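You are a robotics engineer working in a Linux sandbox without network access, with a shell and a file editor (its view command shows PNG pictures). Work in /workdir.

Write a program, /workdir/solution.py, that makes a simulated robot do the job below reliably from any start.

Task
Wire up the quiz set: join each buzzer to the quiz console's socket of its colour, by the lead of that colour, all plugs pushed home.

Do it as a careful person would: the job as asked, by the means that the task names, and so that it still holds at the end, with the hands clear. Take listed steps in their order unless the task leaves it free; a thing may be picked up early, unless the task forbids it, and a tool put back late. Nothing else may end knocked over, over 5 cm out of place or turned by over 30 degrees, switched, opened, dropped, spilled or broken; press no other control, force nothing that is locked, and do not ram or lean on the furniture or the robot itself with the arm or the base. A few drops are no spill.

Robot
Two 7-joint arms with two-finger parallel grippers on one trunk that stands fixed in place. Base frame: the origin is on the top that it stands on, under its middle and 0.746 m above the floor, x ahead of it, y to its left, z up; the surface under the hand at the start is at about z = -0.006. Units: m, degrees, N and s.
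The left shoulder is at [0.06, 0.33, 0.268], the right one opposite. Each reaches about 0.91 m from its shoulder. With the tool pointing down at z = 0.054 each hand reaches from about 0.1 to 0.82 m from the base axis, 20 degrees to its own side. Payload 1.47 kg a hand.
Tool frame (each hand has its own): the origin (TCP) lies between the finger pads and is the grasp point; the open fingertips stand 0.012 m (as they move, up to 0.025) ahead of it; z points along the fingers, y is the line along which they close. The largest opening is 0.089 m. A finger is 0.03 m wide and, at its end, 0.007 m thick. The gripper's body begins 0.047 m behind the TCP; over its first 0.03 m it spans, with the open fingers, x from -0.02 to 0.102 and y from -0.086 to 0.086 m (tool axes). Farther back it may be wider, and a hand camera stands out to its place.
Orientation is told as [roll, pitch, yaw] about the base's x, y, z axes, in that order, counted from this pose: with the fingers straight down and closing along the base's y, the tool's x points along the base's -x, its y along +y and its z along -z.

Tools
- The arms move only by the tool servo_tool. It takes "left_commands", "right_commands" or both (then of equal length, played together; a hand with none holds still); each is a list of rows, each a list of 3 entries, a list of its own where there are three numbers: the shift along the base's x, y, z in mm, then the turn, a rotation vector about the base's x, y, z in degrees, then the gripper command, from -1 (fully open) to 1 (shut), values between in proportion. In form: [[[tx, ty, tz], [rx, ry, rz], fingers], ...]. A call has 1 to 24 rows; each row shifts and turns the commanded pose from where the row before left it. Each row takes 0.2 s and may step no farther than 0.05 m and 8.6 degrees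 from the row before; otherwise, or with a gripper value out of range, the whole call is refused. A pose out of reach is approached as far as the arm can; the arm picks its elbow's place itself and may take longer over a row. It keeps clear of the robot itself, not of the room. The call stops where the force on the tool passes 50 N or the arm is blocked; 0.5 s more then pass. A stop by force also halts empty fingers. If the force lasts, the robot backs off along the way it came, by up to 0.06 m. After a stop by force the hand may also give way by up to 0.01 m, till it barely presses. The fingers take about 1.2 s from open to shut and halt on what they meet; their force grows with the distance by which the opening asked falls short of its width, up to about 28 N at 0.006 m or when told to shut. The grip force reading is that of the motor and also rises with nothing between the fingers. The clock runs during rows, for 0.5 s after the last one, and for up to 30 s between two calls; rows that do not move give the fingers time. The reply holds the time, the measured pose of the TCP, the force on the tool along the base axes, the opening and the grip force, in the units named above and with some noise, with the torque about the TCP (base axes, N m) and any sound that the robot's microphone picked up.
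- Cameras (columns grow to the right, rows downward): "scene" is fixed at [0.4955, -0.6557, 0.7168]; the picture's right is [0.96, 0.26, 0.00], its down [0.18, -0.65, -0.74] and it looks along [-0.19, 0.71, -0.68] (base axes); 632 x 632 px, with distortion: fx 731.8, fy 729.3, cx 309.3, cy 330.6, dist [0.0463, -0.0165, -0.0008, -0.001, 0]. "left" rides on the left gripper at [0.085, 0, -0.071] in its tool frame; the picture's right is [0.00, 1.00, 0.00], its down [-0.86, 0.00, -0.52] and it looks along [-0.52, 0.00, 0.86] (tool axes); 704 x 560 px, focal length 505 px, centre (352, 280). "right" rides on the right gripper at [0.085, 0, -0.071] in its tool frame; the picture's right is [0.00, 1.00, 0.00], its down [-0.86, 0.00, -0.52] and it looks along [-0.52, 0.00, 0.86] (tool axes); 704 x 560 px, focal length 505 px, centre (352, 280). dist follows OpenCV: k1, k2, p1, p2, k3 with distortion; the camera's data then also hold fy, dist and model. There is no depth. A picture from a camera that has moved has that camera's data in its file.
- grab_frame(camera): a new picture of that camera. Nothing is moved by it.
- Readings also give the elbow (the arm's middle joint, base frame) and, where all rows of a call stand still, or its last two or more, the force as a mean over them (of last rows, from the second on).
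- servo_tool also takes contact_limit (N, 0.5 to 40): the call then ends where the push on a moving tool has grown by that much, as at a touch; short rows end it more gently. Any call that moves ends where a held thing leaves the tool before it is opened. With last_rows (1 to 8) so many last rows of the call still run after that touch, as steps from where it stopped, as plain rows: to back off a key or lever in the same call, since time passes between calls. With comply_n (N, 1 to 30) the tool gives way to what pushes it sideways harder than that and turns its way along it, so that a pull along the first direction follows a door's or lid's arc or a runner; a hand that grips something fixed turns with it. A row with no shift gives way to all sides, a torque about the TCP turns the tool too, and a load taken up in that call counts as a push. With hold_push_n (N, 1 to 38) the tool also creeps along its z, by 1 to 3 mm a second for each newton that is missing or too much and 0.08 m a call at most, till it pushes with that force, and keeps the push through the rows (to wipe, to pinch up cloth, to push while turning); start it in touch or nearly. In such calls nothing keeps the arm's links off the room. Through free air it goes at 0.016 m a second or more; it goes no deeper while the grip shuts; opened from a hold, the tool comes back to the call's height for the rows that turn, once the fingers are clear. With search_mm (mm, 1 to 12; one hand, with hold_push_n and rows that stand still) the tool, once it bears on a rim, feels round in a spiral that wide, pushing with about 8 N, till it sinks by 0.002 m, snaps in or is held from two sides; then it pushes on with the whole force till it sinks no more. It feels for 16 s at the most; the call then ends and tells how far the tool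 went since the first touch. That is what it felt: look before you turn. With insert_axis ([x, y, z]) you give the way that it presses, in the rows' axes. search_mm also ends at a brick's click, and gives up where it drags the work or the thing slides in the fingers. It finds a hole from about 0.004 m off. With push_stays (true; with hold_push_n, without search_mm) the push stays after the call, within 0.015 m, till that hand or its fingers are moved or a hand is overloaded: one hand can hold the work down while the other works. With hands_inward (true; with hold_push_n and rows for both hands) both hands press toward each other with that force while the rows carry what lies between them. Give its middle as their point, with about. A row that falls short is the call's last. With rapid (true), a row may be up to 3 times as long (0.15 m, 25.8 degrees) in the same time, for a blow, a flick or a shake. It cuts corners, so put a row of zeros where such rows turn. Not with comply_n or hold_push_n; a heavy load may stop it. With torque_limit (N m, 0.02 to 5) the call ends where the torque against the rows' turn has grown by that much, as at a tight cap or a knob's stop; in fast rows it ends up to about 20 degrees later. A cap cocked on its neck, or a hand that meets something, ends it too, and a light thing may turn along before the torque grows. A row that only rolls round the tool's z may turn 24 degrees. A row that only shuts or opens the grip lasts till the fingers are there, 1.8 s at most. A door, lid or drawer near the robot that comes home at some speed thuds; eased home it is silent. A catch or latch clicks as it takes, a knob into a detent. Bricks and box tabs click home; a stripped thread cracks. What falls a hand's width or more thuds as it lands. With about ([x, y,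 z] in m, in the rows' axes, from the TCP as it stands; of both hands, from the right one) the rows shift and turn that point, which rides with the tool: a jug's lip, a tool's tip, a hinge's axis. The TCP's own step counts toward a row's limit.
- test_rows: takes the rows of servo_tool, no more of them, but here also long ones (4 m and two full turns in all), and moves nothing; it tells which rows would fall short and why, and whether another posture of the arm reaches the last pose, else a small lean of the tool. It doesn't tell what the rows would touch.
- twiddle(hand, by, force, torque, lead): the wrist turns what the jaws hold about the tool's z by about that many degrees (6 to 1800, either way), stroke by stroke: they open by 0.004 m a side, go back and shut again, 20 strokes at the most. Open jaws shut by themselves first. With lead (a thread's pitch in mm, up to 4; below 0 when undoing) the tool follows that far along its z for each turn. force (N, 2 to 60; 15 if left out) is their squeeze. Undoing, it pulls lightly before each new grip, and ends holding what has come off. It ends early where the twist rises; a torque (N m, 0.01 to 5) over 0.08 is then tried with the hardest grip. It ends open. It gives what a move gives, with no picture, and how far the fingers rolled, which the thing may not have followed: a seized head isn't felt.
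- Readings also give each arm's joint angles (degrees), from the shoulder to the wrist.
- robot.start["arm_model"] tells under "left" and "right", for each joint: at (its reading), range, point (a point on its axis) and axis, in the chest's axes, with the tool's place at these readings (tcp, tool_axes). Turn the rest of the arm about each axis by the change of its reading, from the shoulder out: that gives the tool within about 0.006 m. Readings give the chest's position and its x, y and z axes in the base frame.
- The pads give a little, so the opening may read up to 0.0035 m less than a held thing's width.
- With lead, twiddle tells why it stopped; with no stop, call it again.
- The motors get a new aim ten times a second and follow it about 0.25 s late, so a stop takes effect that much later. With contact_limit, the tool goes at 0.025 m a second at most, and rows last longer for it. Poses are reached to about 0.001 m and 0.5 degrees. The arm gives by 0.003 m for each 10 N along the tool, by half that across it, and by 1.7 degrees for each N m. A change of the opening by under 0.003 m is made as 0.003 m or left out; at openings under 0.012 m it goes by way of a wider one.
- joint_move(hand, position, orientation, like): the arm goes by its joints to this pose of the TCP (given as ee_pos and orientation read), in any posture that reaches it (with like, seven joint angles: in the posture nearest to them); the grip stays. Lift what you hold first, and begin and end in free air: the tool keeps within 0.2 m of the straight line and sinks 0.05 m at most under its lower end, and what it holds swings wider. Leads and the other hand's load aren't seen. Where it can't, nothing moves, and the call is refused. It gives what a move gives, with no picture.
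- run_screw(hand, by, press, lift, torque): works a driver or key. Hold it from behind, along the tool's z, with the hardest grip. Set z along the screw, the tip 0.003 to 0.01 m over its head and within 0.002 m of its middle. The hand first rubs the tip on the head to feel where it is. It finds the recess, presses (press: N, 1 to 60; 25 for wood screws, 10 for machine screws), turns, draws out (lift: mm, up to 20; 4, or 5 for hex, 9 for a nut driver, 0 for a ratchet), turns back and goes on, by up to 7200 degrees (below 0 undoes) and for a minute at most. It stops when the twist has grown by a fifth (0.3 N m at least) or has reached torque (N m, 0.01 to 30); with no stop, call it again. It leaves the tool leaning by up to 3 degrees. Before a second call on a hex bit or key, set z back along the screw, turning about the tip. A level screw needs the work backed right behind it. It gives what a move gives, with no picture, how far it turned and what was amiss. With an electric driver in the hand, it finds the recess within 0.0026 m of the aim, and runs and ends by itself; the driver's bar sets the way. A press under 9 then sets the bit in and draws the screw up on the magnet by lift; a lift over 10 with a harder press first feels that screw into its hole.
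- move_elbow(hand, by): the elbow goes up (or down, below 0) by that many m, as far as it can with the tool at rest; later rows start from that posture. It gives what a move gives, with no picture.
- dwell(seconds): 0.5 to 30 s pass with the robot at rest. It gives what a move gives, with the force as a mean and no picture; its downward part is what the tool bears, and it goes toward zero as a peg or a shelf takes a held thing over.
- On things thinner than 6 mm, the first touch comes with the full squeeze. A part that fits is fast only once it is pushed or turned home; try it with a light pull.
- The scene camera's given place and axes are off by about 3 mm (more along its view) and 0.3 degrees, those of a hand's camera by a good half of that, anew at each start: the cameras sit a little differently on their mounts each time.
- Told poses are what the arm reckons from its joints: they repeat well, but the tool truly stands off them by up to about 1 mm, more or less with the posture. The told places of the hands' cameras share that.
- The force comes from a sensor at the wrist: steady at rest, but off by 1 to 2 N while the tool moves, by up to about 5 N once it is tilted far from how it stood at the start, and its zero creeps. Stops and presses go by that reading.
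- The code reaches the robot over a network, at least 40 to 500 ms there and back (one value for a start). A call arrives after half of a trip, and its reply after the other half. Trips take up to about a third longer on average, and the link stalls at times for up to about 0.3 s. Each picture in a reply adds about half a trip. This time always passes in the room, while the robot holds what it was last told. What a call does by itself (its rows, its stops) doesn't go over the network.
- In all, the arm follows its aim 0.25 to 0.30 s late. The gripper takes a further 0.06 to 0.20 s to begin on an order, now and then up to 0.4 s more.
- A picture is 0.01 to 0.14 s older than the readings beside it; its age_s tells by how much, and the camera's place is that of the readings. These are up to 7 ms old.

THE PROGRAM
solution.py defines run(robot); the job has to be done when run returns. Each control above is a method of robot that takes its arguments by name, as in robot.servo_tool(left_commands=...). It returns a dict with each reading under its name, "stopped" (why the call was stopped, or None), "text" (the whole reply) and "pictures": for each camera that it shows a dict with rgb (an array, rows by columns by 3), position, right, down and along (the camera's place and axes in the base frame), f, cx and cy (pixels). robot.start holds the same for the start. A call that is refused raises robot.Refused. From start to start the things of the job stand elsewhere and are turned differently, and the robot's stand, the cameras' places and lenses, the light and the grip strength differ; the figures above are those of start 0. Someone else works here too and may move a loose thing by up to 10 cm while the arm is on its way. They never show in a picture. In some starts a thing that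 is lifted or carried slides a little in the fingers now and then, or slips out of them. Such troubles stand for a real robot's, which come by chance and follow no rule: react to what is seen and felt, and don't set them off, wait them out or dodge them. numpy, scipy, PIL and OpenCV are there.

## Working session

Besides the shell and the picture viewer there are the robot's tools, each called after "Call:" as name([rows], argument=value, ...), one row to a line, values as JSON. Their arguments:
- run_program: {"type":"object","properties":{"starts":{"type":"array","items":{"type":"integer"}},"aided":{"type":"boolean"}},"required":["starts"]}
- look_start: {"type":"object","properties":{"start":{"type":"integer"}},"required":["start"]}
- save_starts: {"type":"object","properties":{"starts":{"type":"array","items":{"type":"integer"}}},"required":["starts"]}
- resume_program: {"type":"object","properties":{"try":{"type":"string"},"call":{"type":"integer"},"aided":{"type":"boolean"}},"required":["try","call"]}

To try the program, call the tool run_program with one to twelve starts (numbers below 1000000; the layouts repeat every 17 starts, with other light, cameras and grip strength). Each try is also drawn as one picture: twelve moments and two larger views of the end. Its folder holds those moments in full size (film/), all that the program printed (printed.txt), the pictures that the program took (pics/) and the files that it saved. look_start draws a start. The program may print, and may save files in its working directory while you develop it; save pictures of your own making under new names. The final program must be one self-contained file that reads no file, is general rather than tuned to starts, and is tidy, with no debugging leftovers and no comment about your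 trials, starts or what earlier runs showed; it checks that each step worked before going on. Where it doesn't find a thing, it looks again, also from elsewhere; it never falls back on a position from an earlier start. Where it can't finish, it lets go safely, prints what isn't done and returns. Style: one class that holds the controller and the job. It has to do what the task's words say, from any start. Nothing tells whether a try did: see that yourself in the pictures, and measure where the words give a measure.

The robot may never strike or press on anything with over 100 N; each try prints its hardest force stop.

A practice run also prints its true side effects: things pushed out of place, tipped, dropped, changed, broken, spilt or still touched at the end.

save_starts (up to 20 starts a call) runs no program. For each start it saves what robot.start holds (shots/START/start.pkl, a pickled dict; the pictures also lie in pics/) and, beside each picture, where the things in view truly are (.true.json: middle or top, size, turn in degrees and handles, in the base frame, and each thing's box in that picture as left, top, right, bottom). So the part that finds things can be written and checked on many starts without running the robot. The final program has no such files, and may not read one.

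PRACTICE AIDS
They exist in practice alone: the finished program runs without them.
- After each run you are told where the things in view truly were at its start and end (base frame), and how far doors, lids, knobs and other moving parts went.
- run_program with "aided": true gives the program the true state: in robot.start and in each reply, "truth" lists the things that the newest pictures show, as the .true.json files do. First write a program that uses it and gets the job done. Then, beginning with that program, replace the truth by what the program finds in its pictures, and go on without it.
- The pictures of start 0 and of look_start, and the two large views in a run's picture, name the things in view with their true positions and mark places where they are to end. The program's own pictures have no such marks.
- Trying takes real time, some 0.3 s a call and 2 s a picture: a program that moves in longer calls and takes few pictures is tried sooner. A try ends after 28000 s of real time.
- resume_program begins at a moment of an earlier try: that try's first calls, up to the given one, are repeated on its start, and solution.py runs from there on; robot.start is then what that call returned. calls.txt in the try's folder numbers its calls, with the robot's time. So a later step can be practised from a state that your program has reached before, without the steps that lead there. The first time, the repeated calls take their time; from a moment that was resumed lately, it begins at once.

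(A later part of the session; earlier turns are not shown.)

Call:
run_program(starts=[1021,1038,1055,1043,1060,1052,1037,1039,1040,1042,1044,1046], aided=false)

```text
start 1021: the program ran to its end; ended at 689 s after 353 calls; force stops 0; side effects: none; picture: runs/029_start1021/film.png
truly, at the start (base frame, m): yellow lead middle [0.727, 0.207, -0.004]; yellow plug middle [0.667, 0.12, 0.001], turned -174.0 degrees; yellow plug middle [0.758, 0.04, 0.001], turned -172.0 degrees; red lead middle [0.429, 0.122, -0.003]; red plug middle [0.445, -0.011, 0.001], turned -158.0 degrees; red plug middle [0.51, 0.018, 0.001], turned -156.0 degrees; blue lead middle [0.295, 0.11, -0.003]; blue plug middle [0.382, 0.018, 0.001], turned -155.0 degrees; blue plug middle [0.328, -0.019, 0.001], turned -150.0 degrees; green lead middle [0.187, 0.157, -0.002]; green plug middle [0.18, 0.043, 0.001], turned 141.0 degrees; green plug middle [0.136, 0.031, 0.001], turned 178.0 degrees
truly, at the end (base frame, m): yellow lead middle [0.574, 0.025, 0.007]; yellow plug middle [0.645, -0.075, 0.022], turned -175.0 degrees; yellow plug middle [0.516, -0.087, 0.022], turned -175.0 degrees; red lead middle [0.581, 0.015, 0.008]; red plug middle [0.469, -0.091, 0.022], turned -175.0 degrees; red plug middle [0.779, -0.063, 0.022], turned -174.0 degrees; blue lead middle [0.281, -0.001, 0.006]; blue plug middle [0.422, -0.095, 0.022], turned -175.0 degrees; blue plug middle [0.112, -0.12, 0.022], turned -176.0 degrees; green lead middle [0.279, 0.022, 0.004]; green plug middle [0.375, -0.099, 0.022], turned -175.0 degrees; green plug middle [0.246, -0.109, 0.022], turned -175.0 degrees
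All eight plugs are home.

start 1038: the program ran to its end; ended at 662 s after 379 calls; force stops 0; side effects: none; picture: runs/029_start1038/film.png
truly, at the start (base frame, m): yellow lead middle [0.727, 0.207, -0.004]; yellow plug middle [0.667, 0.12, 0.001], turned -174.0 degrees; yellow plug middle [0.758, 0.04, 0.001], turned -172.0 degrees; red lead middle [0.429, 0.122, -0.003]; red plug middle [0.445, -0.011, 0.001], turned -158.0 degrees; red plug middle [0.51, 0.018, 0.001], turned -156.0 degrees; blue lead middle [0.295, 0.11, -0.003]; blue plug middle [0.382, 0.018, 0.001], turned -155.0 degrees; blue plug middle [0.328, -0.019, 0.001], turned -150.0 degrees; green lead middle [0.187, 0.157, -0.002]; green plug middle [0.18, 0.043, 0.001], turned 141.0 degrees; green plug middle [0.136, 0.031, 0.001], turned 178.0 degrees
truly, at the end (base frame, m): yellow lead middle [0.57, 0.049, 0.006]; yellow plug middle [0.516, -0.087, 0.022], turned -175.0 degrees; yellow plug middle [0.645, -0.075, 0.022], turned -175.0 degrees; red lead middle [0.572, 0.002, 0.013]; red plug middle [0.469, -0.091, 0.022], turned -175.0 degrees; red plug middle [0.779, -0.063, 0.022], turned -175.0 degrees; blue lead middle [0.299, -0.032, 0.017]; blue plug middle [0.112, -0.12, 0.022], turned -175.0 degrees; blue plug middle [0.422, -0.095, 0.022], turned -175.0 degrees; green lead middle [0.302, 0.025, 0.003]; green plug middle [0.375, -0.099, 0.022], turned -175.0 degrees; green plug middle [0.246, -0.109, 0.022], turned -175.0 degrees
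All eight plugs are home.

start 1055: the program ran to its end; ended at 568 s after 340 calls; force stops 0; side effects: none; picture: runs/029_start1055/film.png
truly, at the start (base frame, m): yellow lead middle [0.727, 0.206, -0.004]; yellow plug middle [0.667, 0.12, 0.001], turned -174.0 degrees; yellow plug middle [0.758, 0.04, 0.001], turned -172.0 degrees; red lead middle [0.429, 0.122, -0.003]; red plug middle [0.445, -0.011, 0.001], turned -158.0 degrees; red plug middle [0.51, 0.018, 0.001], turned -156.0 degrees; blue lead middle [0.295, 0.11, -0.003]; blue plug middle [0.382, 0.018, 0.001], turned -155.0 degrees; blue plug middle [0.328, -0.019, 0.001], turned -150.0 degrees; green lead middle [0.187, 0.157, -0.002]; green plug middle [0.18, 0.043, 0.001], turned 141.0 degrees; green plug middle [0.136, 0.031, 0.001], turned 178.0 degrees
truly, at the end (base frame, m): yellow lead middle [0.579, 0.048, 0.005]; yellow plug middle [0.516, -0.087, 0.022], turned -175.0 degrees; yellow plug middle [0.645, -0.075, 0.022], turned -175.0 degrees; red lead middle [0.581, 0.014, 0.008]; red plug middle [0.469, -0.091, 0.022], turned -175.0 degrees; red plug middle [0.779, -0.063, 0.022], turned -175.0 degrees; blue lead middle [0.281, 0.0, 0.005]; blue plug middle [0.422, -0.095, 0.022], turned -175.0 degrees; blue plug middle [0.112, -0.12, 0.022], turned -176.0 degrees; green lead middle [0.281, 0.022, 0.004]; green plug middle [0.375, -0.099, 0.022], turned -175.0 degrees; green plug middle [0.246, -0.109, 0.022], turned -175.0 degrees
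All eight plugs are home.

start 1043: the program ran to its end; ended at 862 s after 400 calls; force stops 0; side effects: none; picture: runs/029_start1043/film.png
truly, at the start (base frame, m): yellow lead middle [0.777, -0.038, -0.003]; yellow plug middle [0.806, -0.194, 0.002], turned -140.0 degrees; yellow plug middle [0.858, -0.111, 0.002], turned -160.0 degrees; red lead middle [0.636, 0.01, -0.002]; red plug middle [0.591, -0.115, 0.002], turned 175.0 degrees; red plug middle [0.661, -0.122, 0.002], turned 176.0 degrees; blue lead middle [0.496, 0.025, -0.001]; blue plug middle [0.517, -0.062, 0.002], turned 153.0 degrees; blue plug middle [0.462, -0.13, 0.002], turned 174.0 degrees; green lead middle [0.206, 0.124, -0.003]; green plug middle [0.235, -0.027, 0.002], turned -175.0 degrees; green plug middle [0.134, 0.015, 0.002], turned 161.0 degrees
truly, at the end (base frame, m): yellow lead middle [0.656, -0.074, 0.005]; yellow plug middle [0.58, -0.2, 0.023], turned 175.0 degrees; yellow plug middle [0.707, -0.211, 0.023], turned 175.0 degrees; red lead middle [0.662, -0.107, 0.007]; red plug middle [0.532, -0.196, 0.023], turned 175.0 degrees; red plug middle [0.842, -0.223, 0.023], turned 175.0 degrees; blue lead middle [0.373, -0.091, 0.013]; blue plug middle [0.484, -0.191, 0.023], turned 175.0 degrees; blue plug middle [0.175, -0.162, 0.023], turned 174.0 degrees; green lead middle [0.405, -0.05, 0.004]; green plug middle [0.436, -0.187, 0.023], turned 175.0 degrees; green plug middle [0.309, -0.175, 0.023], turned 175.0 degrees
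All eight plugs are home.

start 1060: the program ran to its end; ended at 856 s after 419 calls; force stops 0; side effects: none; picture: runs/029_start1060/film.png
truly, at the start (base frame, m): yellow lead middle [0.777, -0.037, -0.003]; yellow plug middle [0.806, -0.194, 0.002], turned -140.0 degrees; yellow plug middle [0.858, -0.11, 0.002], turned -160.0 degrees; red lead middle [0.636, 0.01, -0.002]; red plug middle [0.591, -0.115, 0.002], turned 175.0 degrees; red plug middle [0.661, -0.122, 0.002], turned 176.0 degrees; blue lead middle [0.496, 0.025, -0.001]; blue plug middle [0.517, -0.062, 0.002], turned 153.0 degrees; blue plug middle [0.462, -0.13, 0.002], turned 174.0 degrees; green lead middle [0.206, 0.124, -0.003]; green plug middle [0.235, -0.027, 0.002], turned -175.0 degrees; green plug middle [0.134, 0.015, 0.002], turned 161.0 degrees
truly, at the end (base frame, m): yellow lead middle [0.648, -0.072, 0.008]; yellow plug middle [0.58, -0.2, 0.023], turned 175.0 degrees; yellow plug middle [0.707, -0.211, 0.023], turned 175.0 degrees; red lead middle [0.685, -0.093, 0.006]; red plug middle [0.532, -0.196, 0.023], turned 174.0 degrees; red plug middle [0.842, -0.222, 0.023], turned 175.0 degrees; blue lead middle [0.344, -0.065, 0.008]; blue plug middle [0.484, -0.191, 0.023], turned 175.0 degrees; blue plug middle [0.175, -0.162, 0.023], turned 175.0 degrees; green lead middle [0.404, -0.05, 0.005]; green plug middle [0.436, -0.187, 0.023], turned 175.0 degrees; green plug middle [0.309, -0.175, 0.023], turned 175.0 degrees
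All eight plugs are home.

start 1052: the program ran to its end; ended at 718 s after 386 calls; force stops 0; side effects: none; picture: runs/029_start1052/film.png
truly, at the start (base frame, m): yellow lead middle [0.262, 0.358, -0.003]; yellow plug middle [0.348, 0.29, 0.001], turned -120.0 degrees; yellow plug middle [0.38, 0.289, 0.001], turned -124.0 degrees; red lead middle [0.332, 0.051, -0.003]; red plug middle [0.443, -0.076, 0.001], turned -127.0 degrees; red plug middle [0.416, 0.025, 0.001], turned -149.0 degrees; blue lead middle [0.252, -0.158, -0.003]; blue plug middle [0.325, -0.086, 0.001], turned -72.0 degrees; blue plug middle [0.389, -0.105, 0.001], turned -55.0 degrees; green lead middle [0.255, -0.372, -0.003]; green plug middle [0.319, -0.329, 0.001], turned -101.0 degrees; green plug middle [0.411, -0.336, 0.001], turned -67.0 degrees
truly, at the end (base frame, m): yellow lead middle [0.329, 0.131, 0.024]; yellow plug middle [0.447, 0.179, 0.022], turned 96.0 degrees; yellow plug middle [0.462, 0.049, 0.022], turned -84.0 degrees; red lead middle [0.335, 0.151, 0.005]; red plug middle [0.467, 0.003, 0.022], turned -85.0 degrees; red plug middle [0.434, 0.313, 0.022], turned -84.0 degrees; blue lead middle [0.372, -0.205, 0.007]; blue plug middle [0.471, -0.043, 0.022], turned -84.0 degrees; blue plug middle [0.501, -0.353, 0.022], turned -85.0 degrees; green lead middle [0.38, -0.188, 0.007]; green plug middle [0.476, -0.089, 0.022], turned -84.0 degrees
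All eight plugs are home.

start 1037: the program ran to its end; ended at 629 s after 332 calls; force stops 0; side effects: none; picture: runs/029_start1037/film.png
truly, at the start (base frame, m): yellow lead middle [0.247, 0.342, -0.004]; yellow plug middle [0.393, 0.335, 0.001], turned -73.0 degrees; yellow plug middle [0.351, 0.408, 0.001], turned -93.0 degrees; red lead middle [0.338, 0.21, -0.004]; red plug middle [0.461, 0.197, 0.001], turned -89.0 degrees; red plug middle [0.484, 0.216, 0.001], turned -92.0 degrees; blue lead middle [0.215, 0.04, -0.001]; blue plug middle [0.35, 0.103, 0.001], turned -76.0 degrees; blue plug middle [0.319, 0.047, 0.001], turned -68.0 degrees; green lead middle [0.25, -0.051, -0.003]; green plug middle [0.405, -0.118, 0.001], turned -111.0 degrees; green plug middle [0.31, -0.119, 0.001], turned -120.0 degrees
truly, at the end (base frame, m): yellow lead middle [0.362, 0.232, 0.004]; yellow plug middle [0.497, 0.299, 0.022], turned -93.0 degrees; red lead middle [0.375, 0.283, 0.006]; red plug middle [0.503, 0.434, 0.022], turned -92.0 degrees; blue lead middle [0.365, -0.07, 0.008]; green lead middle [0.351, -0.029, 0.005]
All eight plugs are home.

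start 1039: the program ran to its end; ended at 725 s after 360 calls; force stops 0; side effects: none; picture: runs/029_start1039/film.png
truly, at the start (base frame, m): yellow lead middle [0.238, 0.098, -0.004]; yellow plug middle [0.32, 0.118, 0.0], turned -28.0 degrees; yellow plug middle [0.364, 0.217, 0.0], turned -45.0 degrees; red lead middle [0.264, -0.022, -0.001]; red plug middle [0.341, 0.014, 0.0], turned -49.0 degrees; red plug middle [0.401, 0.081, 0.0], turned -45.0 degrees; blue lead middle [0.269, -0.1, -0.004]; blue plug middle [0.395, -0.048, 0.0], turned -74.0 degrees; blue plug middle [0.403, -0.127, 0.0], turned -84.0 degrees; green lead middle [0.26, -0.266, -0.004]; green plug middle [0.386, -0.277, 0.0], turned -124.0 degrees; green plug middle [0.377, -0.357, 0.0], turned -105.0 degrees
truly, at the end (base frame, m): yellow lead middle [0.314, 0.109, 0.002]; yellow plug middle [0.448, 0.033, 0.023], turned -85.0 degrees; yellow plug middle [0.44, 0.156, 0.023], turned -85.0 degrees; red lead middle [0.324, 0.122, 0.006]; red plug middle [0.453, -0.018, 0.023], turned -85.0 degrees; red plug middle [0.429, 0.29, 0.023], turned -85.0 degrees; blue lead middle [0.352, -0.215, 0.007]; blue plug middle [0.458, -0.069, 0.023], turned -85.0 degrees; blue plug middle [0.483, -0.378, 0.023], turned -86.0 degrees; green lead middle [0.335, -0.203, 0.003]; green plug middle [0.462, -0.121, 0.023], turned -85.0 degrees; green plug middle [0.472, -0.243, 0.023], turned -85.0 degrees
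All eight plugs are home.

start 1040: the program ran to its end; ended at 592 s after 323 calls; force stops 0; side effects: none; picture: runs/029_start1040/film.png
truly, at the start (base frame, m): yellow lead middle [0.245, 0.313, -0.006]; yellow plug middle [0.402, 0.274, -0.001], turned -84.0 degrees; yellow plug middle [0.348, 0.354, -0.001], turned -97.0 degrees; red lead middle [0.233, 0.107, -0.006]; red plug middle [0.347, 0.03, -0.001], turned -105.0 degrees; red plug middle [0.363, 0.104, -0.001], turned -114.0 degrees; blue lead middle [0.224, -0.023, -0.004]; blue plug middle [0.362, -0.021, -0.001], turned -104.0 degrees; blue plug middle [0.335, -0.047, -0.001], turned -87.0 degrees; green lead middle [0.241, -0.33, -0.006]; green plug middle [0.387, -0.276, -0.001], turned -88.0 degrees; green plug middle [0.358, -0.383, -0.001], turned -80.0 degrees
truly, at the end (base frame, m): yellow lead middle [0.293, 0.154, 0.002]; yellow plug middle [0.421, 0.076, 0.022], turned -93.0 degrees; yellow plug middle [0.427, 0.199, 0.022], turned -93.0 degrees; red lead middle [0.307, 0.182, 0.003]; red plug middle [0.433, 0.333, 0.022], turned -92.0 degrees; blue lead middle [0.291, -0.173, 0.003]; blue plug middle [0.403, -0.336, 0.022], turned -93.0 degrees; green lead middle [0.278, -0.133, 0.003]; green plug middle [0.409, -0.201, 0.022], turned -93.0 degrees
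All eight plugs are home.

start 1042: the program ran to its end; ended at 590 s after 272 calls; force stops 0; side effects: none; picture: runs/029_start1042/film.png
truly, at the start (base frame, m): yellow lead middle [0.27, 0.429, 0.002]; yellow plug middle [0.389, 0.309, 0.007], turned -128.0 degrees; yellow plug middle [0.344, 0.406, 0.007], turned -145.0 degrees; red lead middle [0.239, 0.158, 0.004]; red plug middle [0.363, 0.154, 0.007], turned -70.0 degrees; red plug middle [0.362, 0.189, 0.007], turned -88.0 degrees; blue lead middle [0.241, 0.02, 0.002]; blue plug middle [0.377, 0.056, 0.007], turned -87.0 degrees; blue plug middle [0.364, -0.065, 0.007], turned -96.0 degrees; green lead middle [0.219, -0.164, 0.002]; green plug middle [0.305, -0.131, 0.007], turned -94.0 degrees; green plug middle [0.374, -0.14, 0.007], turned -64.0 degrees
truly, at the end (base frame, m): yellow lead middle [0.333, 0.231, 0.01]; yellow plug middle [0.453, 0.149, 0.029], turned -96.0 degrees; yellow plug middle [0.466, 0.275, 0.029], turned -96.0 degrees; red lead middle [0.347, 0.264, 0.01]; red plug middle [0.448, 0.1, 0.029], turned -96.0 degrees; red plug middle [0.48, 0.409, 0.029], turned -96.0 degrees; blue lead middle [0.311, -0.085, 0.014]; blue plug middle [0.443, 0.051, 0.029], turned -96.0 degrees; blue plug middle [0.41, -0.257, 0.029], turned -96.0 degrees; green plug middle [0.438, 0.003, 0.029], turned -96.0 degrees
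All eight plugs are home.

start 1044: the program ran to its end; ended at 632 s after 321 calls; force stops 0; side effects: none; picture: runs/029_start1044/film.png
truly, at the start (base frame, m): yellow lead middle [0.268, 0.39, -0.004]; yellow plug middle [0.413, 0.344, 0.001], turned -82.0 degrees; yellow plug middle [0.38, 0.443, 0.001], turned -92.0 degrees; red lead middle [0.211, 0.219, -0.004]; red plug middle [0.284, 0.117, 0.001], turned -119.0 degrees; red plug middle [0.341, 0.186, 0.001], turned -126.0 degrees; blue lead middle [0.239, -0.033, -0.001]; blue plug middle [0.35, 0.039, 0.001], turned -71.0 degrees; blue plug middle [0.373, -0.027, 0.001], turned -75.0 degrees; green lead middle [0.27, -0.164, -0.002]; green plug middle [0.369, -0.084, 0.002], turned -78.0 degrees; green plug middle [0.419, -0.22, 0.001], turned -105.0 degrees
truly, at the end (base frame, m): yellow lead middle [0.377, 0.175, 0.004]; yellow plug middle [0.492, 0.285, 0.022], turned 88.0 degrees; red lead middle [0.384, 0.255, 0.005]; red plug middle [0.499, 0.419, 0.022], turned -92.0 degrees; blue lead middle [0.36, -0.082, 0.006]; green lead middle [0.356, -0.072, 0.004]
All eight plugs are home.

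start 1046: the program ran to its end; ended at 686 s after 331 calls; force stops 0; side effects: none; picture: runs/029_start1046/film.png
truly, at the start (base frame, m): yellow lead middle [0.191, 0.092, -0.005]; yellow plug middle [0.259, 0.14, -0.001], turned -33.0 degrees; yellow plug middle [0.317, 0.182, -0.001], turned -50.0 degrees; red lead middle [0.273, -0.013, -0.005]; red plug middle [0.407, -0.013, -0.001], turned -87.0 degrees; red plug middle [0.386, 0.046, -0.001], turned -83.0 degrees; blue lead middle [0.218, -0.218, -0.006]; blue plug middle [0.327, -0.129, -0.001], turned -71.0 degrees; blue plug middle [0.358, -0.236, -0.001], turned -71.0 degrees; green lead middle [0.191, -0.504, -0.006]; green plug middle [0.238, -0.388, -0.001], turned -43.0 degrees; green plug middle [0.322, -0.435, -0.001], turned -41.0 degrees
truly, at the end (base frame, m): yellow lead middle [0.31, 0.054, 0.003]; yellow plug middle [0.436, -0.022, 0.021], turned -92.0 degrees; yellow plug middle [0.44, 0.105, 0.021], turned -92.0 degrees; red lead middle [0.323, 0.084, 0.003]; red plug middle [0.435, -0.07, 0.021], turned -92.0 degrees; red plug middle [0.445, 0.24, 0.021], turned -92.0 degrees; blue lead middle [0.312, -0.268, 0.004]; blue plug middle [0.433, -0.119, 0.021], turned -92.0 degrees; blue plug middle [0.422, -0.43, 0.021], turned -92.0 degrees; green lead middle [0.324, -0.253, 0.007]; green plug middle [0.427, -0.295, 0.021], turned -92.0 degrees; green plug middle [0.431, -0.168, 0.021], turned -92.0 degrees
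All eight plugs are home.
```

```bash
cd /workdir && ls && cat rep.sh && ./rep.sh 29 | head -150
```

```text
base_exp.py
build.sh
crops.py
dev.py
e1.py
e2.py
e3.py
e4.py
e5.py
ed.py
fk.py
mkresume.py
mont.py
off.py
pics
rep.sh
runs
shots
showpk.py
solution.py
src
src_012
src_015
src_020
src_023
src_024
src_026
start0
t1.py
t2.py
t3.py
t_dims.py
t_domes.py
t_elbow.py
t_find.py
t_grip.py
t_j3.py
t_over.py
t_plan.py
t_plugs0.py
t_reach.py
t_seq.py
view
#!/bin/bash
# rep.sh run [start] : notable lines
for d in /workdir/runs/$(printf %03d $1)_start${2:-*}; do echo "== $(basename $d): picks $(grep -c PICK $d/log.txt) steps $(grep -c '] step' $d/log.txt) draws $(grep -c ' draw' $d/log.txt) behind $(grep -c ' behind' $d/log.txt) surveys $(grep -c survey $d/log.txt) $(tail -1 $d/log.txt)"
grep -E "FAILED|CROWDED|SEND|MISSED|UNFIT|HOOKED|OUT|NOSNAP|AFRESH|NONE|LAID|SHED|ODD|FOLLOW|UNWIND|ALONG|THOROUGH|INSPECT False|Error|PICK.* (cord|pin) " $d/log.txt | cut -c1-${W:-170} | head -${N:-25}; done
== 029_start1021: picks 10 steps 11 draws 3 behind 3 surveys 1 [688s c353] END real 1092
[76s c39]   SEND right {'contact_limit': 5} LIMIT heard None F [-0.4  0.6  0. ] w 0.0139
[296s c160]   SEND left {'contact_limit': 5} LIMIT heard None F [-0.5 -0.1 -0.4] w 0.0139
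[415s c228] PICK#30 ok r blue pin (431,-53,20|0,0,312) None o20 c2.7  dz 0.6 w 5.9
[434s c233]   LAID (321,-57,164|0,0,275)
[533s c277]   SEND left {'contact_limit': 5} LIMIT heard None F [-0.3 -0.1  0.2] w 0.0139
[595s c306]   LAID (626,99,234|-1,-10,301)
== 029_start1037: picks 10 steps 13 draws 1 behind 1 surveys 1 [629s c332] END real 1001
[215s c125]   SEND left {'contact_limit': 5} LIMIT heard None F [ 0.   0.2 -0.1] w 0.0141
[311s c179] PICK#23 ok l red cord (393,192,20|0,0,24) None o20 c2.8  dz 0.3 w 3.4
[326s c184]   SEND left {'contact_limit': 5} LIMIT heard None F [ 1.7 -0.1 -0.8] w 0.0198
[336s c186]   LAID (369,180,233|0,0,17)
[429s c231]   SEND left {'contact_limit': 5} LIMIT heard None F [0.1 0.  0. ] w 0.0141
[446s c244]   ALONG
[456s c248]   UNWIND left [-174   11  151  126   -6   64  145] [  6 -11 -29 126  -6  64 145] (441,506,234|0,0,345) (442,506,234|0,0,345) None
[481s c259] PICK#31 ok l blue cord (327,31,20|0,0,66) None o14 c3.0  dz 0.4 w 3.4
[505s c264]   LAID (167,132,233|0,0,53)
[507s c266]   ALONG
== 029_start1038: picks 10 steps 13 draws 2 behind 4 surveys 1 [662s c379] END real 1107
[196s c110]   SEND left {'contact_limit': 5} LIMIT heard None F [-0.3  0.4 -0.2] w 0.0139
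[380s c228] PICK#28 ok l yellow cord (719,68,20|0,0,314) None o20 c3.0  dz 1.0 w 4.1
[401s c234]   LAID (698,105,233|0,0,266)
[431s c247]   SEND left {'contact_limit': 5} LIMIT heard None F [-1.6  0.3  0.3] w 0.0139
[472s c278]   ALONG
[546s c319]   ALONG
[561s c328] PICK#40 ok r blue pin (427,-21,20|0,0,236) None o20 c2.8  dz 0.4 w 6.0
[580s c334]   LAID (291,-63,130|0,0,275)
[622s c349]   SEND left {'contact_limit': 5} LIMIT heard None F [-0.1  0.1  0.3] w 0.0139
== 029_start1039: picks 9 steps 12 draws 2 behind 4 surveys 1 [725s c360] END real 1101
[79s c38]   SEND right {'contact_limit': 5} LIMIT heard None F [ 0.1 -0.4 -0.5] w 0.0152
[228s c114]   SEND right {'contact_limit': 5} LIMIT heard None F [-0.2 -0.7  0.3] w 0.0152
[387s c190]   SEND left {'contact_limit': 5} LIMIT heard None F [ 1.5  0.2 -3.2] w 0.0152
[445s c218]   SEND left {'contact_limit': 5} LIMIT heard None F [ 1.9  0.5 -1.6] w 0.0152
[586s c294] PICK#32 ok r red cord (318,-50,18|0,0,311) None o20 c3.0  dz 0.4 w 3.2
[607s c299]   LAID (289,29,232|0,0,321)
== 029_start1040: picks 10 steps 14 draws 2 behind 0 surveys 1 [592s c323] END real 931
[153s c99] PICK#20 FAILED r blue barrel (338,-20,17|0,0,357) ('console', 0) o21 c1.0  dz 5.0 w 45.6
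[384s c212]   SEND left {'contact_limit': 5} LIMIT heard None F [ 0.  -0.1  0.9] w 0.0152
[404s c228]   ALONG
[453s c245]   SEND left {'contact_limit': 5} LIMIT heard None F [-0.2 -0.2  0.8] w 0.0152
[492s c271] PICK#36 ok r blue cord (286,-60,17|0,0,374) None o20 c2.7  dz 0.6 w 3.6
[508s c277]   SEND right {'contact_limit': 5} LIMIT heard None F [ 1.4 -0.6 -0.4] w 0.0196
[518s c279]   LAID (311,-82,232|0,0,370)
== 029_start1042: picks 8 steps 9 draws 3 behind 0 surveys 1 [590s c272] END real 883
[186s c95]   SEND left {'contact_limit': 5} LIMIT heard None F [ 0.   0.1 -0.6] w 0.0144
[338s c158]   SEND left {'contact_limit': 5} LIMIT heard None F [-0.8 -0.3  0.1] w 0.0144
[402s c187]   SEND right {'contact_limit': 5} LIMIT heard None F [-0.1  0.2 -0.2] w 0.0144
[533s c243]   SEND left {'contact_limit': 5} LIMIT heard None F [-0.7  0.5  0.5] w 0.0144
== 029_start1043: picks 13 steps 15 draws 5 behind 2 surveys 1 [862s c400] END real 1326
[364s c188] PICK#21 ok r blue cord (440,-56,20|0,0,314) None o20 c2.9  dz 0.7 w 3.6
[371s c189]   SEND right {'contact_limit': 11} LIMIT heard None F [-3.5 -4.5 -0.7] w 0.0036
[386s c194]   SEND right {'contact_limit': 5} LIMIT heard None F [-2.  -3.4 -1.6] w 0.0196
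[394s c196]   LAID (477,-96,236|-1,1,313)
[416s c206] PICK#23 ok l blue pin (507,-119,21|0,0,264) None o20 c3.0  dz -0.2 w 5.5
[442s c212]   LAID (416,-109,236|1,0,240)
[488s c229]   SEND left {'contact_limit': 5} LIMIT heard None F [-0.3  0.9  0. ] w 0.0141
[536s c257] PICK#30 ok r blue pin (499,-146,20|0,0,245) None o14 c2.9  dz 0.8 w 6.1
[559s c263]   LAID (391,-139,234|0,0,265)
[652s c305]   LAID (742,-128,234|-2,-10,291)
[715s c337]   ALONG
[737s c346] PICK#39 ok l yellow cord (786,17,24|-13,-15,319) None o20 c4.3  dz -0.8 w 3.6
[763s c351]   LAID (580,-18,234|-13,-15,308)
== 029_start1044: picks 9 steps 12 draws 2 behind 1 surveys 1 [631s c321] END real 955
[509s c269] PICK#30 ok l yellow cord (389,358,19|0,0,79) None o20 c2.7  dz 0.8 w 4.0
[532s c275]   LAID (378,361,234|0,0,-17)
[572s c289]   SEND left {'contact_limit': 5} LIMIT heard None F [ 0.2  1.4 -0.4] w 0.0141
== 029_start1046: picks 10 steps 15 draws 1 behind 1 surveys 1 [686s c331] END real 1008
[240s c123]   SEND right {'contact_limit': 5} LIMIT heard None F [-1.  -0.7 -0.6] w 0.0145
[277s c149] PICK#21 ok r green pin (278,-364,17|0,0,49) None o20 c2.5  dz 0.6 w 6.1
[301s c155]   LAID (317,-392,231|0,0,-2)
[552s c280] PICK#34 ok r green cord (267,-437,17|0,0,19) None o20 c2.8  dz 1.1 w 3.6
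[574s c285]   LAID (186,-508,230|0,0,-9)
== 029_start1052: picks 11 steps 12 draws 4 behind 3 surveys 1 [718s c386] END real 1097
[72s c42]   SEND right {'contact_limit': 5} LIMIT heard None F [-0.8  0.3  0. ] w 0.0135
[246s c139] PICK#21 ok r green pin (445,-334,20|0,0,7) None o14 c2.8  dz 0.0 w 5.5
[266s c145]   LAID (448,-292,235|0,0,6)
[306s c159]   SEND left {'contact_limit': 5} LIMIT heard None F [-1.  -0.1  1.1] w 0.0135
[369s c205] PICK#26 ok l yellow pin (399,275,19|0,0,326) None o14 c2.6  dz 0.6 w 5.5
[387s c210]   LAID (394,245,234|0,0,366)
[434s c226]   SEND right {'contact_limit': 5} LIMIT heard None F [-2.1  0.9 -0.1] w 0.0135
[554s c304] PICK#34 ok r red cord (383,94,20|0,0,281) None o20 c2.9  dz 0.6 w 3.5
[574s c309]   LAID (298,154,234|1,1,292)
[638s c342]   ALONG
== 029_start1055: picks 9 steps 11 draws 2 behind 1 surveys 1 [568s c340] END real 993
[128s c75]   SEND left {'contact_limit': 5} LIMIT heard None F [0.4 0.4 0.3] w 0.0139
[333s c195] PICK#29 ok r blue pin (431,-54,19|0,0,311) None o20 c2.7  dz 0.7 w 6.0
[351s c200]   LAID (323,-58,164|0,-1,275)
[452s c264]   ALONG
[497s c283]   SEND right {'contact_limit': 5} LIMIT heard None F [-1.7  0.  -0.1] w 0.0139
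== 029_start1060: picks 15 steps 16 draws 5 behind 1 surveys 1 [856s c419] END real 1355
[139s c70]   SEND right {'contact_limit': 5} LIMIT heard None F [-0.5 -0.2 -0.2] w 0.0139
[252s c124]   SEND right {'contact_limit': 5} LIMIT heard None F [0.3 0.5 0. ] w 0.0144
[296s c156] PICK#19 ok r blue cord (444,-63,20|0,0,307) None o20 c2.9  dz 0.5 w 3.6
[303s c157]   SEND right {'contact_limit': 11} LIMIT heard None F [-3.5 -4.1 -0.8] w 0.0036
[316s c162]   SEND right {'contact_limit': 5} LIMIT heard None F [-1.7 -3.  -2.3] w 0.0196
[324s c164]   LAID (481,-103,235|-1,1,307)
[343s c174] PICK#21 ok l blue pin (509,-123,20|0,0,264) None o20 c3.1  dz 0.0 w 5.6
[367s c180]   LAID (423,-116,234|0,0,266)
[408s c197]   SEND left {'contact_limit': 5} LIMIT heard None F [ 0.2  1.1 -0.3] w 0.0139
[464s c225]   LAID (740,-128,234|-2,-10,290)
[538s c274]   ALONG
[570s c289] PICK#34 ok r blue cord (521,-35,20|0,0,354) None o20 c3.1  dz 0.7 w 3.6
[594s c294]   LAID (366,58,235|0,0,373)
[612s c304] PICK#36 ok l blue cord (410,39,20|0,0,295) None o20 c3.0  dz 0.3 w 3.2
[630s c309]   LAID (337,110,165|0,0,296)
[710s c349] PICK#40 ok l yellow cord (785,15,24|-13,-15,319) None o20 c4.3  dz -0.6 w 3.2
[735s c354]   LAID (582,-20,235|-13,-15,308)
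[754s c365] PICK#42 ok r yellow cord (662,-28,20|0,0,309) None o20 c3.2  dz 0.3 w 4.0
[777s c371]   LAID (642,-76,234|0,0,238)
```

```bash
cd /workdir && cat build.sh && wc -l src/*.py
```

```text
#!/bin/bash
cd /workdir
cat src/a_head.py src/b_plugs.py src/c_job.py > solution.py
[ "$1" = final ] || cat src/z_dev.py >> solution.py
python3 -c "import ast;ast.parse(open('solution.py').read())" && wc -l solution.py
   292 src/a_head.py
   326 src/b_plugs.py
  1065 src/c_job.py
   236 src/z_dev.py
  1919 total
```

```bash
cd /workdir && cp -r src src_029; grep -h -i "blocked" runs/029_*/log.txt | head; echo ---; grep -h "push " runs/029_*/log.txt | cut -c1-150 | head -80; echo; cat runs/029_*/printed.txt | head -40
```

```text
---
[92s c52]   push in direct [18.4 -0.   0.5] nosnap peak 25
[174s c99]   push in direct [20.6 -0.2  0.6] nosnap peak 27
[253s c146]   push in direct [28.3  0.2  0.4] snap peak 23
[314s c171]   push in it sank [21.3  0.3  0.2] nosnap peak 26
[394s c218]   push in direct [27.3  0.2  0.9] snap peak 24
[489s c263]   push in direct [27.6  0.1  0.4] snap peak 24
[555s c292]   push in it sank [28.3 -0.5 -0.3] snap peak 23
[655s c336]   push in direct [27.2 -0.1  0.7] snap peak 23
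[78s c51]   push in direct [28.8  0.  -0.6] snap peak 23
[126s c80]   push in direct [28.6  0.1 -0.2] snap peak 24
[174s c108]   push in direct [28.5  0.3  0.7] snap peak 22
[230s c138]   push in it sank [28.3  0.4  0.2] snap peak 24
[296s c169]   push in direct [28.9  0.3  0.2] snap peak 24
[382s c214]   push in direct [29.2  0.6 -0.2] snap peak 22
[443s c242]   push in it sank [28.7  0.5  0.8] snap peak 23
[571s c296]   push in direct [21.2  0.1 -1.4] nosnap peak 24
[80s c48]   push in direct [19.  -0.3  0.6] nosnap peak 25
[156s c96]   push in direct [27.9 -0.1  0.1] snap peak 23
[210s c123]   push in direct [18.4 -0.2  0.3] nosnap peak 25
[285s c171]   push in direct [27.8 -0.1  0.6] snap peak 22
[338s c199]   push in direct [19.1  0.5 -0.4] nosnap peak 25
[446s c257]   push in it sank [18.7 -0.7  0.1] nosnap peak 25
[543s c317]   push in direct [27.  -0.6 -0.7] snap peak 23
[637s c363]   push in direct [29.3  0.1 -0.1] snap peak 23
[94s c47]   push in it sank [20.6 -0.5  0.3] nosnap peak 25
[188s c99]   push in direct [28.2 -0.2 -0.6] snap peak 23
[247s c125]   push in it sank [23.  -0.8 -0.3] nosnap peak 26
[340s c174]   push in direct [32.1 -0.5  0.1] snap peak 24
[408s c203]   push in it sank [30.7 -0.1 -2.2] snap peak 23
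[466s c233]   push in direct [27.2 -0.3 -0.6] snap peak 24
[525s c261]   push in direct [22.  -0.1 -0.8] nosnap peak 24
[660s c325]   push in direct [19.9  0.6  0.4] nosnap peak 25
[82s c55]   push in direct [31.2  0.6  0.3] snap peak 23
[138s c89]   push in direct [30.9  0.5  0. ] snap peak 24
[214s c132]   push in direct [30.3  0.4  0.1] snap peak 23
[267s c161]   push in direct [30.4  0.2  0. ] snap peak 24
[335s c194]   push in direct [30.5  0.1 -0. ] snap peak 23
[402s c226]   push in it sank [30.9  0.5  0.7] snap peak 25
[471s c260]   push in it sank [31.6 -0.  -0.4] snap peak 26
[572s c309]   push in direct [32.4  0.4 -1.6] snap peak 22
[86s c48]   push in direct [28.9 -0.2  0.4] snap peak 25
[144s c80]   push in direct [28.5 -0.   0.3] snap peak 23
[205s c107]   push in it sank [31.8 -0.1 -1.9] snap peak 24
[299s c145]   push in direct [29.6  0.5 -0.7] snap peak 22
[356s c169]   push in it sank [30.4 -2.5 -0.1] snap peak 23
[424s c196]   push in it sank [30.2  0.3  0.1] snap peak 22
[481s c224]   push in direct [29.5  0.3 -0.3] snap peak 23
[553s c256]   push in it sank [31.   0.6  1.1] snap peak 23
[110s c55]   push in direct [28.5 -0.1  0.4] snap peak 22
[170s c83]   push in direct [28.5  0.1  0.5] snap peak 23
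[227s c108]   push in direct [18.8 -0.5  0.3] nosnap peak 25
[314s c156]   push in direct [20.2  0.5 -0.5] nosnap peak 24
[509s c245]   push in direct [28.   0.3  0.4] snap peak 26
[610s c290]   push in direct [28.8 -0.  -0.1] snap peak 23
[710s c335]   push in direct [29.4  0.4 -0.5] snap peak 23
[832s c385]   push in direct [27.6 -0.2  0.8] snap peak 22
[87s c49]   push in direct [29.4 -0.5  0.2] snap peak 24
[136s c75]   push in direct [21.   0.1 -1. ] nosnap peak 24
[222s c125]   push in direct [30.6  0.3 -0.3] snap peak 24
[276s c154]   push in direct [30.1  0.3 -0.3] snap peak 22
[339s c187]   push in direct [28.4 -0.1 -0.4] snap peak 25
[407s c217]   push in direct [28.6  0.6 -0.9] snap peak 23
[485s c256]   push in direct [31.3  0.3 -1.1] snap peak 25
[590s c304]   push in direct [27.4 -0.1  0.4] snap peak 24
[89s c49]   push in direct [28.9 -0.2  0.1] snap peak 25
[143s c79]   push in direct [29.2  0.1 -0.1] snap peak 23
[199s c109]   push in direct [28.3  0.2  0.2] snap peak 23
[259s c138]   push in direct [28.3 -0.2 -0.6] snap peak 25
[350s c181]   push in direct [27.1 -0.3 -0.5] snap peak 22
[415s c211]   push in direct [19.7  0.4 -0. ] nosnap peak 26
[533s c271]   push in direct [27.7  1.3 -1. ] snap peak 23
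[646s c315]   push in direct [27.6  0.4  0.3] snap peak 22
[94s c53]   push in it sank [18.4 -0.6  0.8] nosnap peak 26
[167s c101]   push in direct [28.9 -0.   0.3] snap peak 24
[229s c130]   push in direct [28.5  0.2 -0.4] snap peak 24
[322s c174]   push in direct [21.4 -0.4  0.5] nosnap peak 25
[448s c239]   push in direct [17.5 -0.3 -0.1] nosnap peak 25
[534s c294]   push in direct [30.2 -0.3 -0.4] snap peak 25
[634s c340]   push in direct [29.  -0.3 -0.1] snap peak 24
[689s c371]   push in direct [26.1  0.4  0.2] snap peak 23

All eight plugs are home.
All eight plugs are home.
All eight plugs are home.
All eight plugs are home.
All eight plugs are home.
All eight plugs are home.
All eight plugs are home.
All eight plugs are home.
All eight plugs are home.
All eight plugs are home.
All eight plugs are home.
All eight plugs are home.
```

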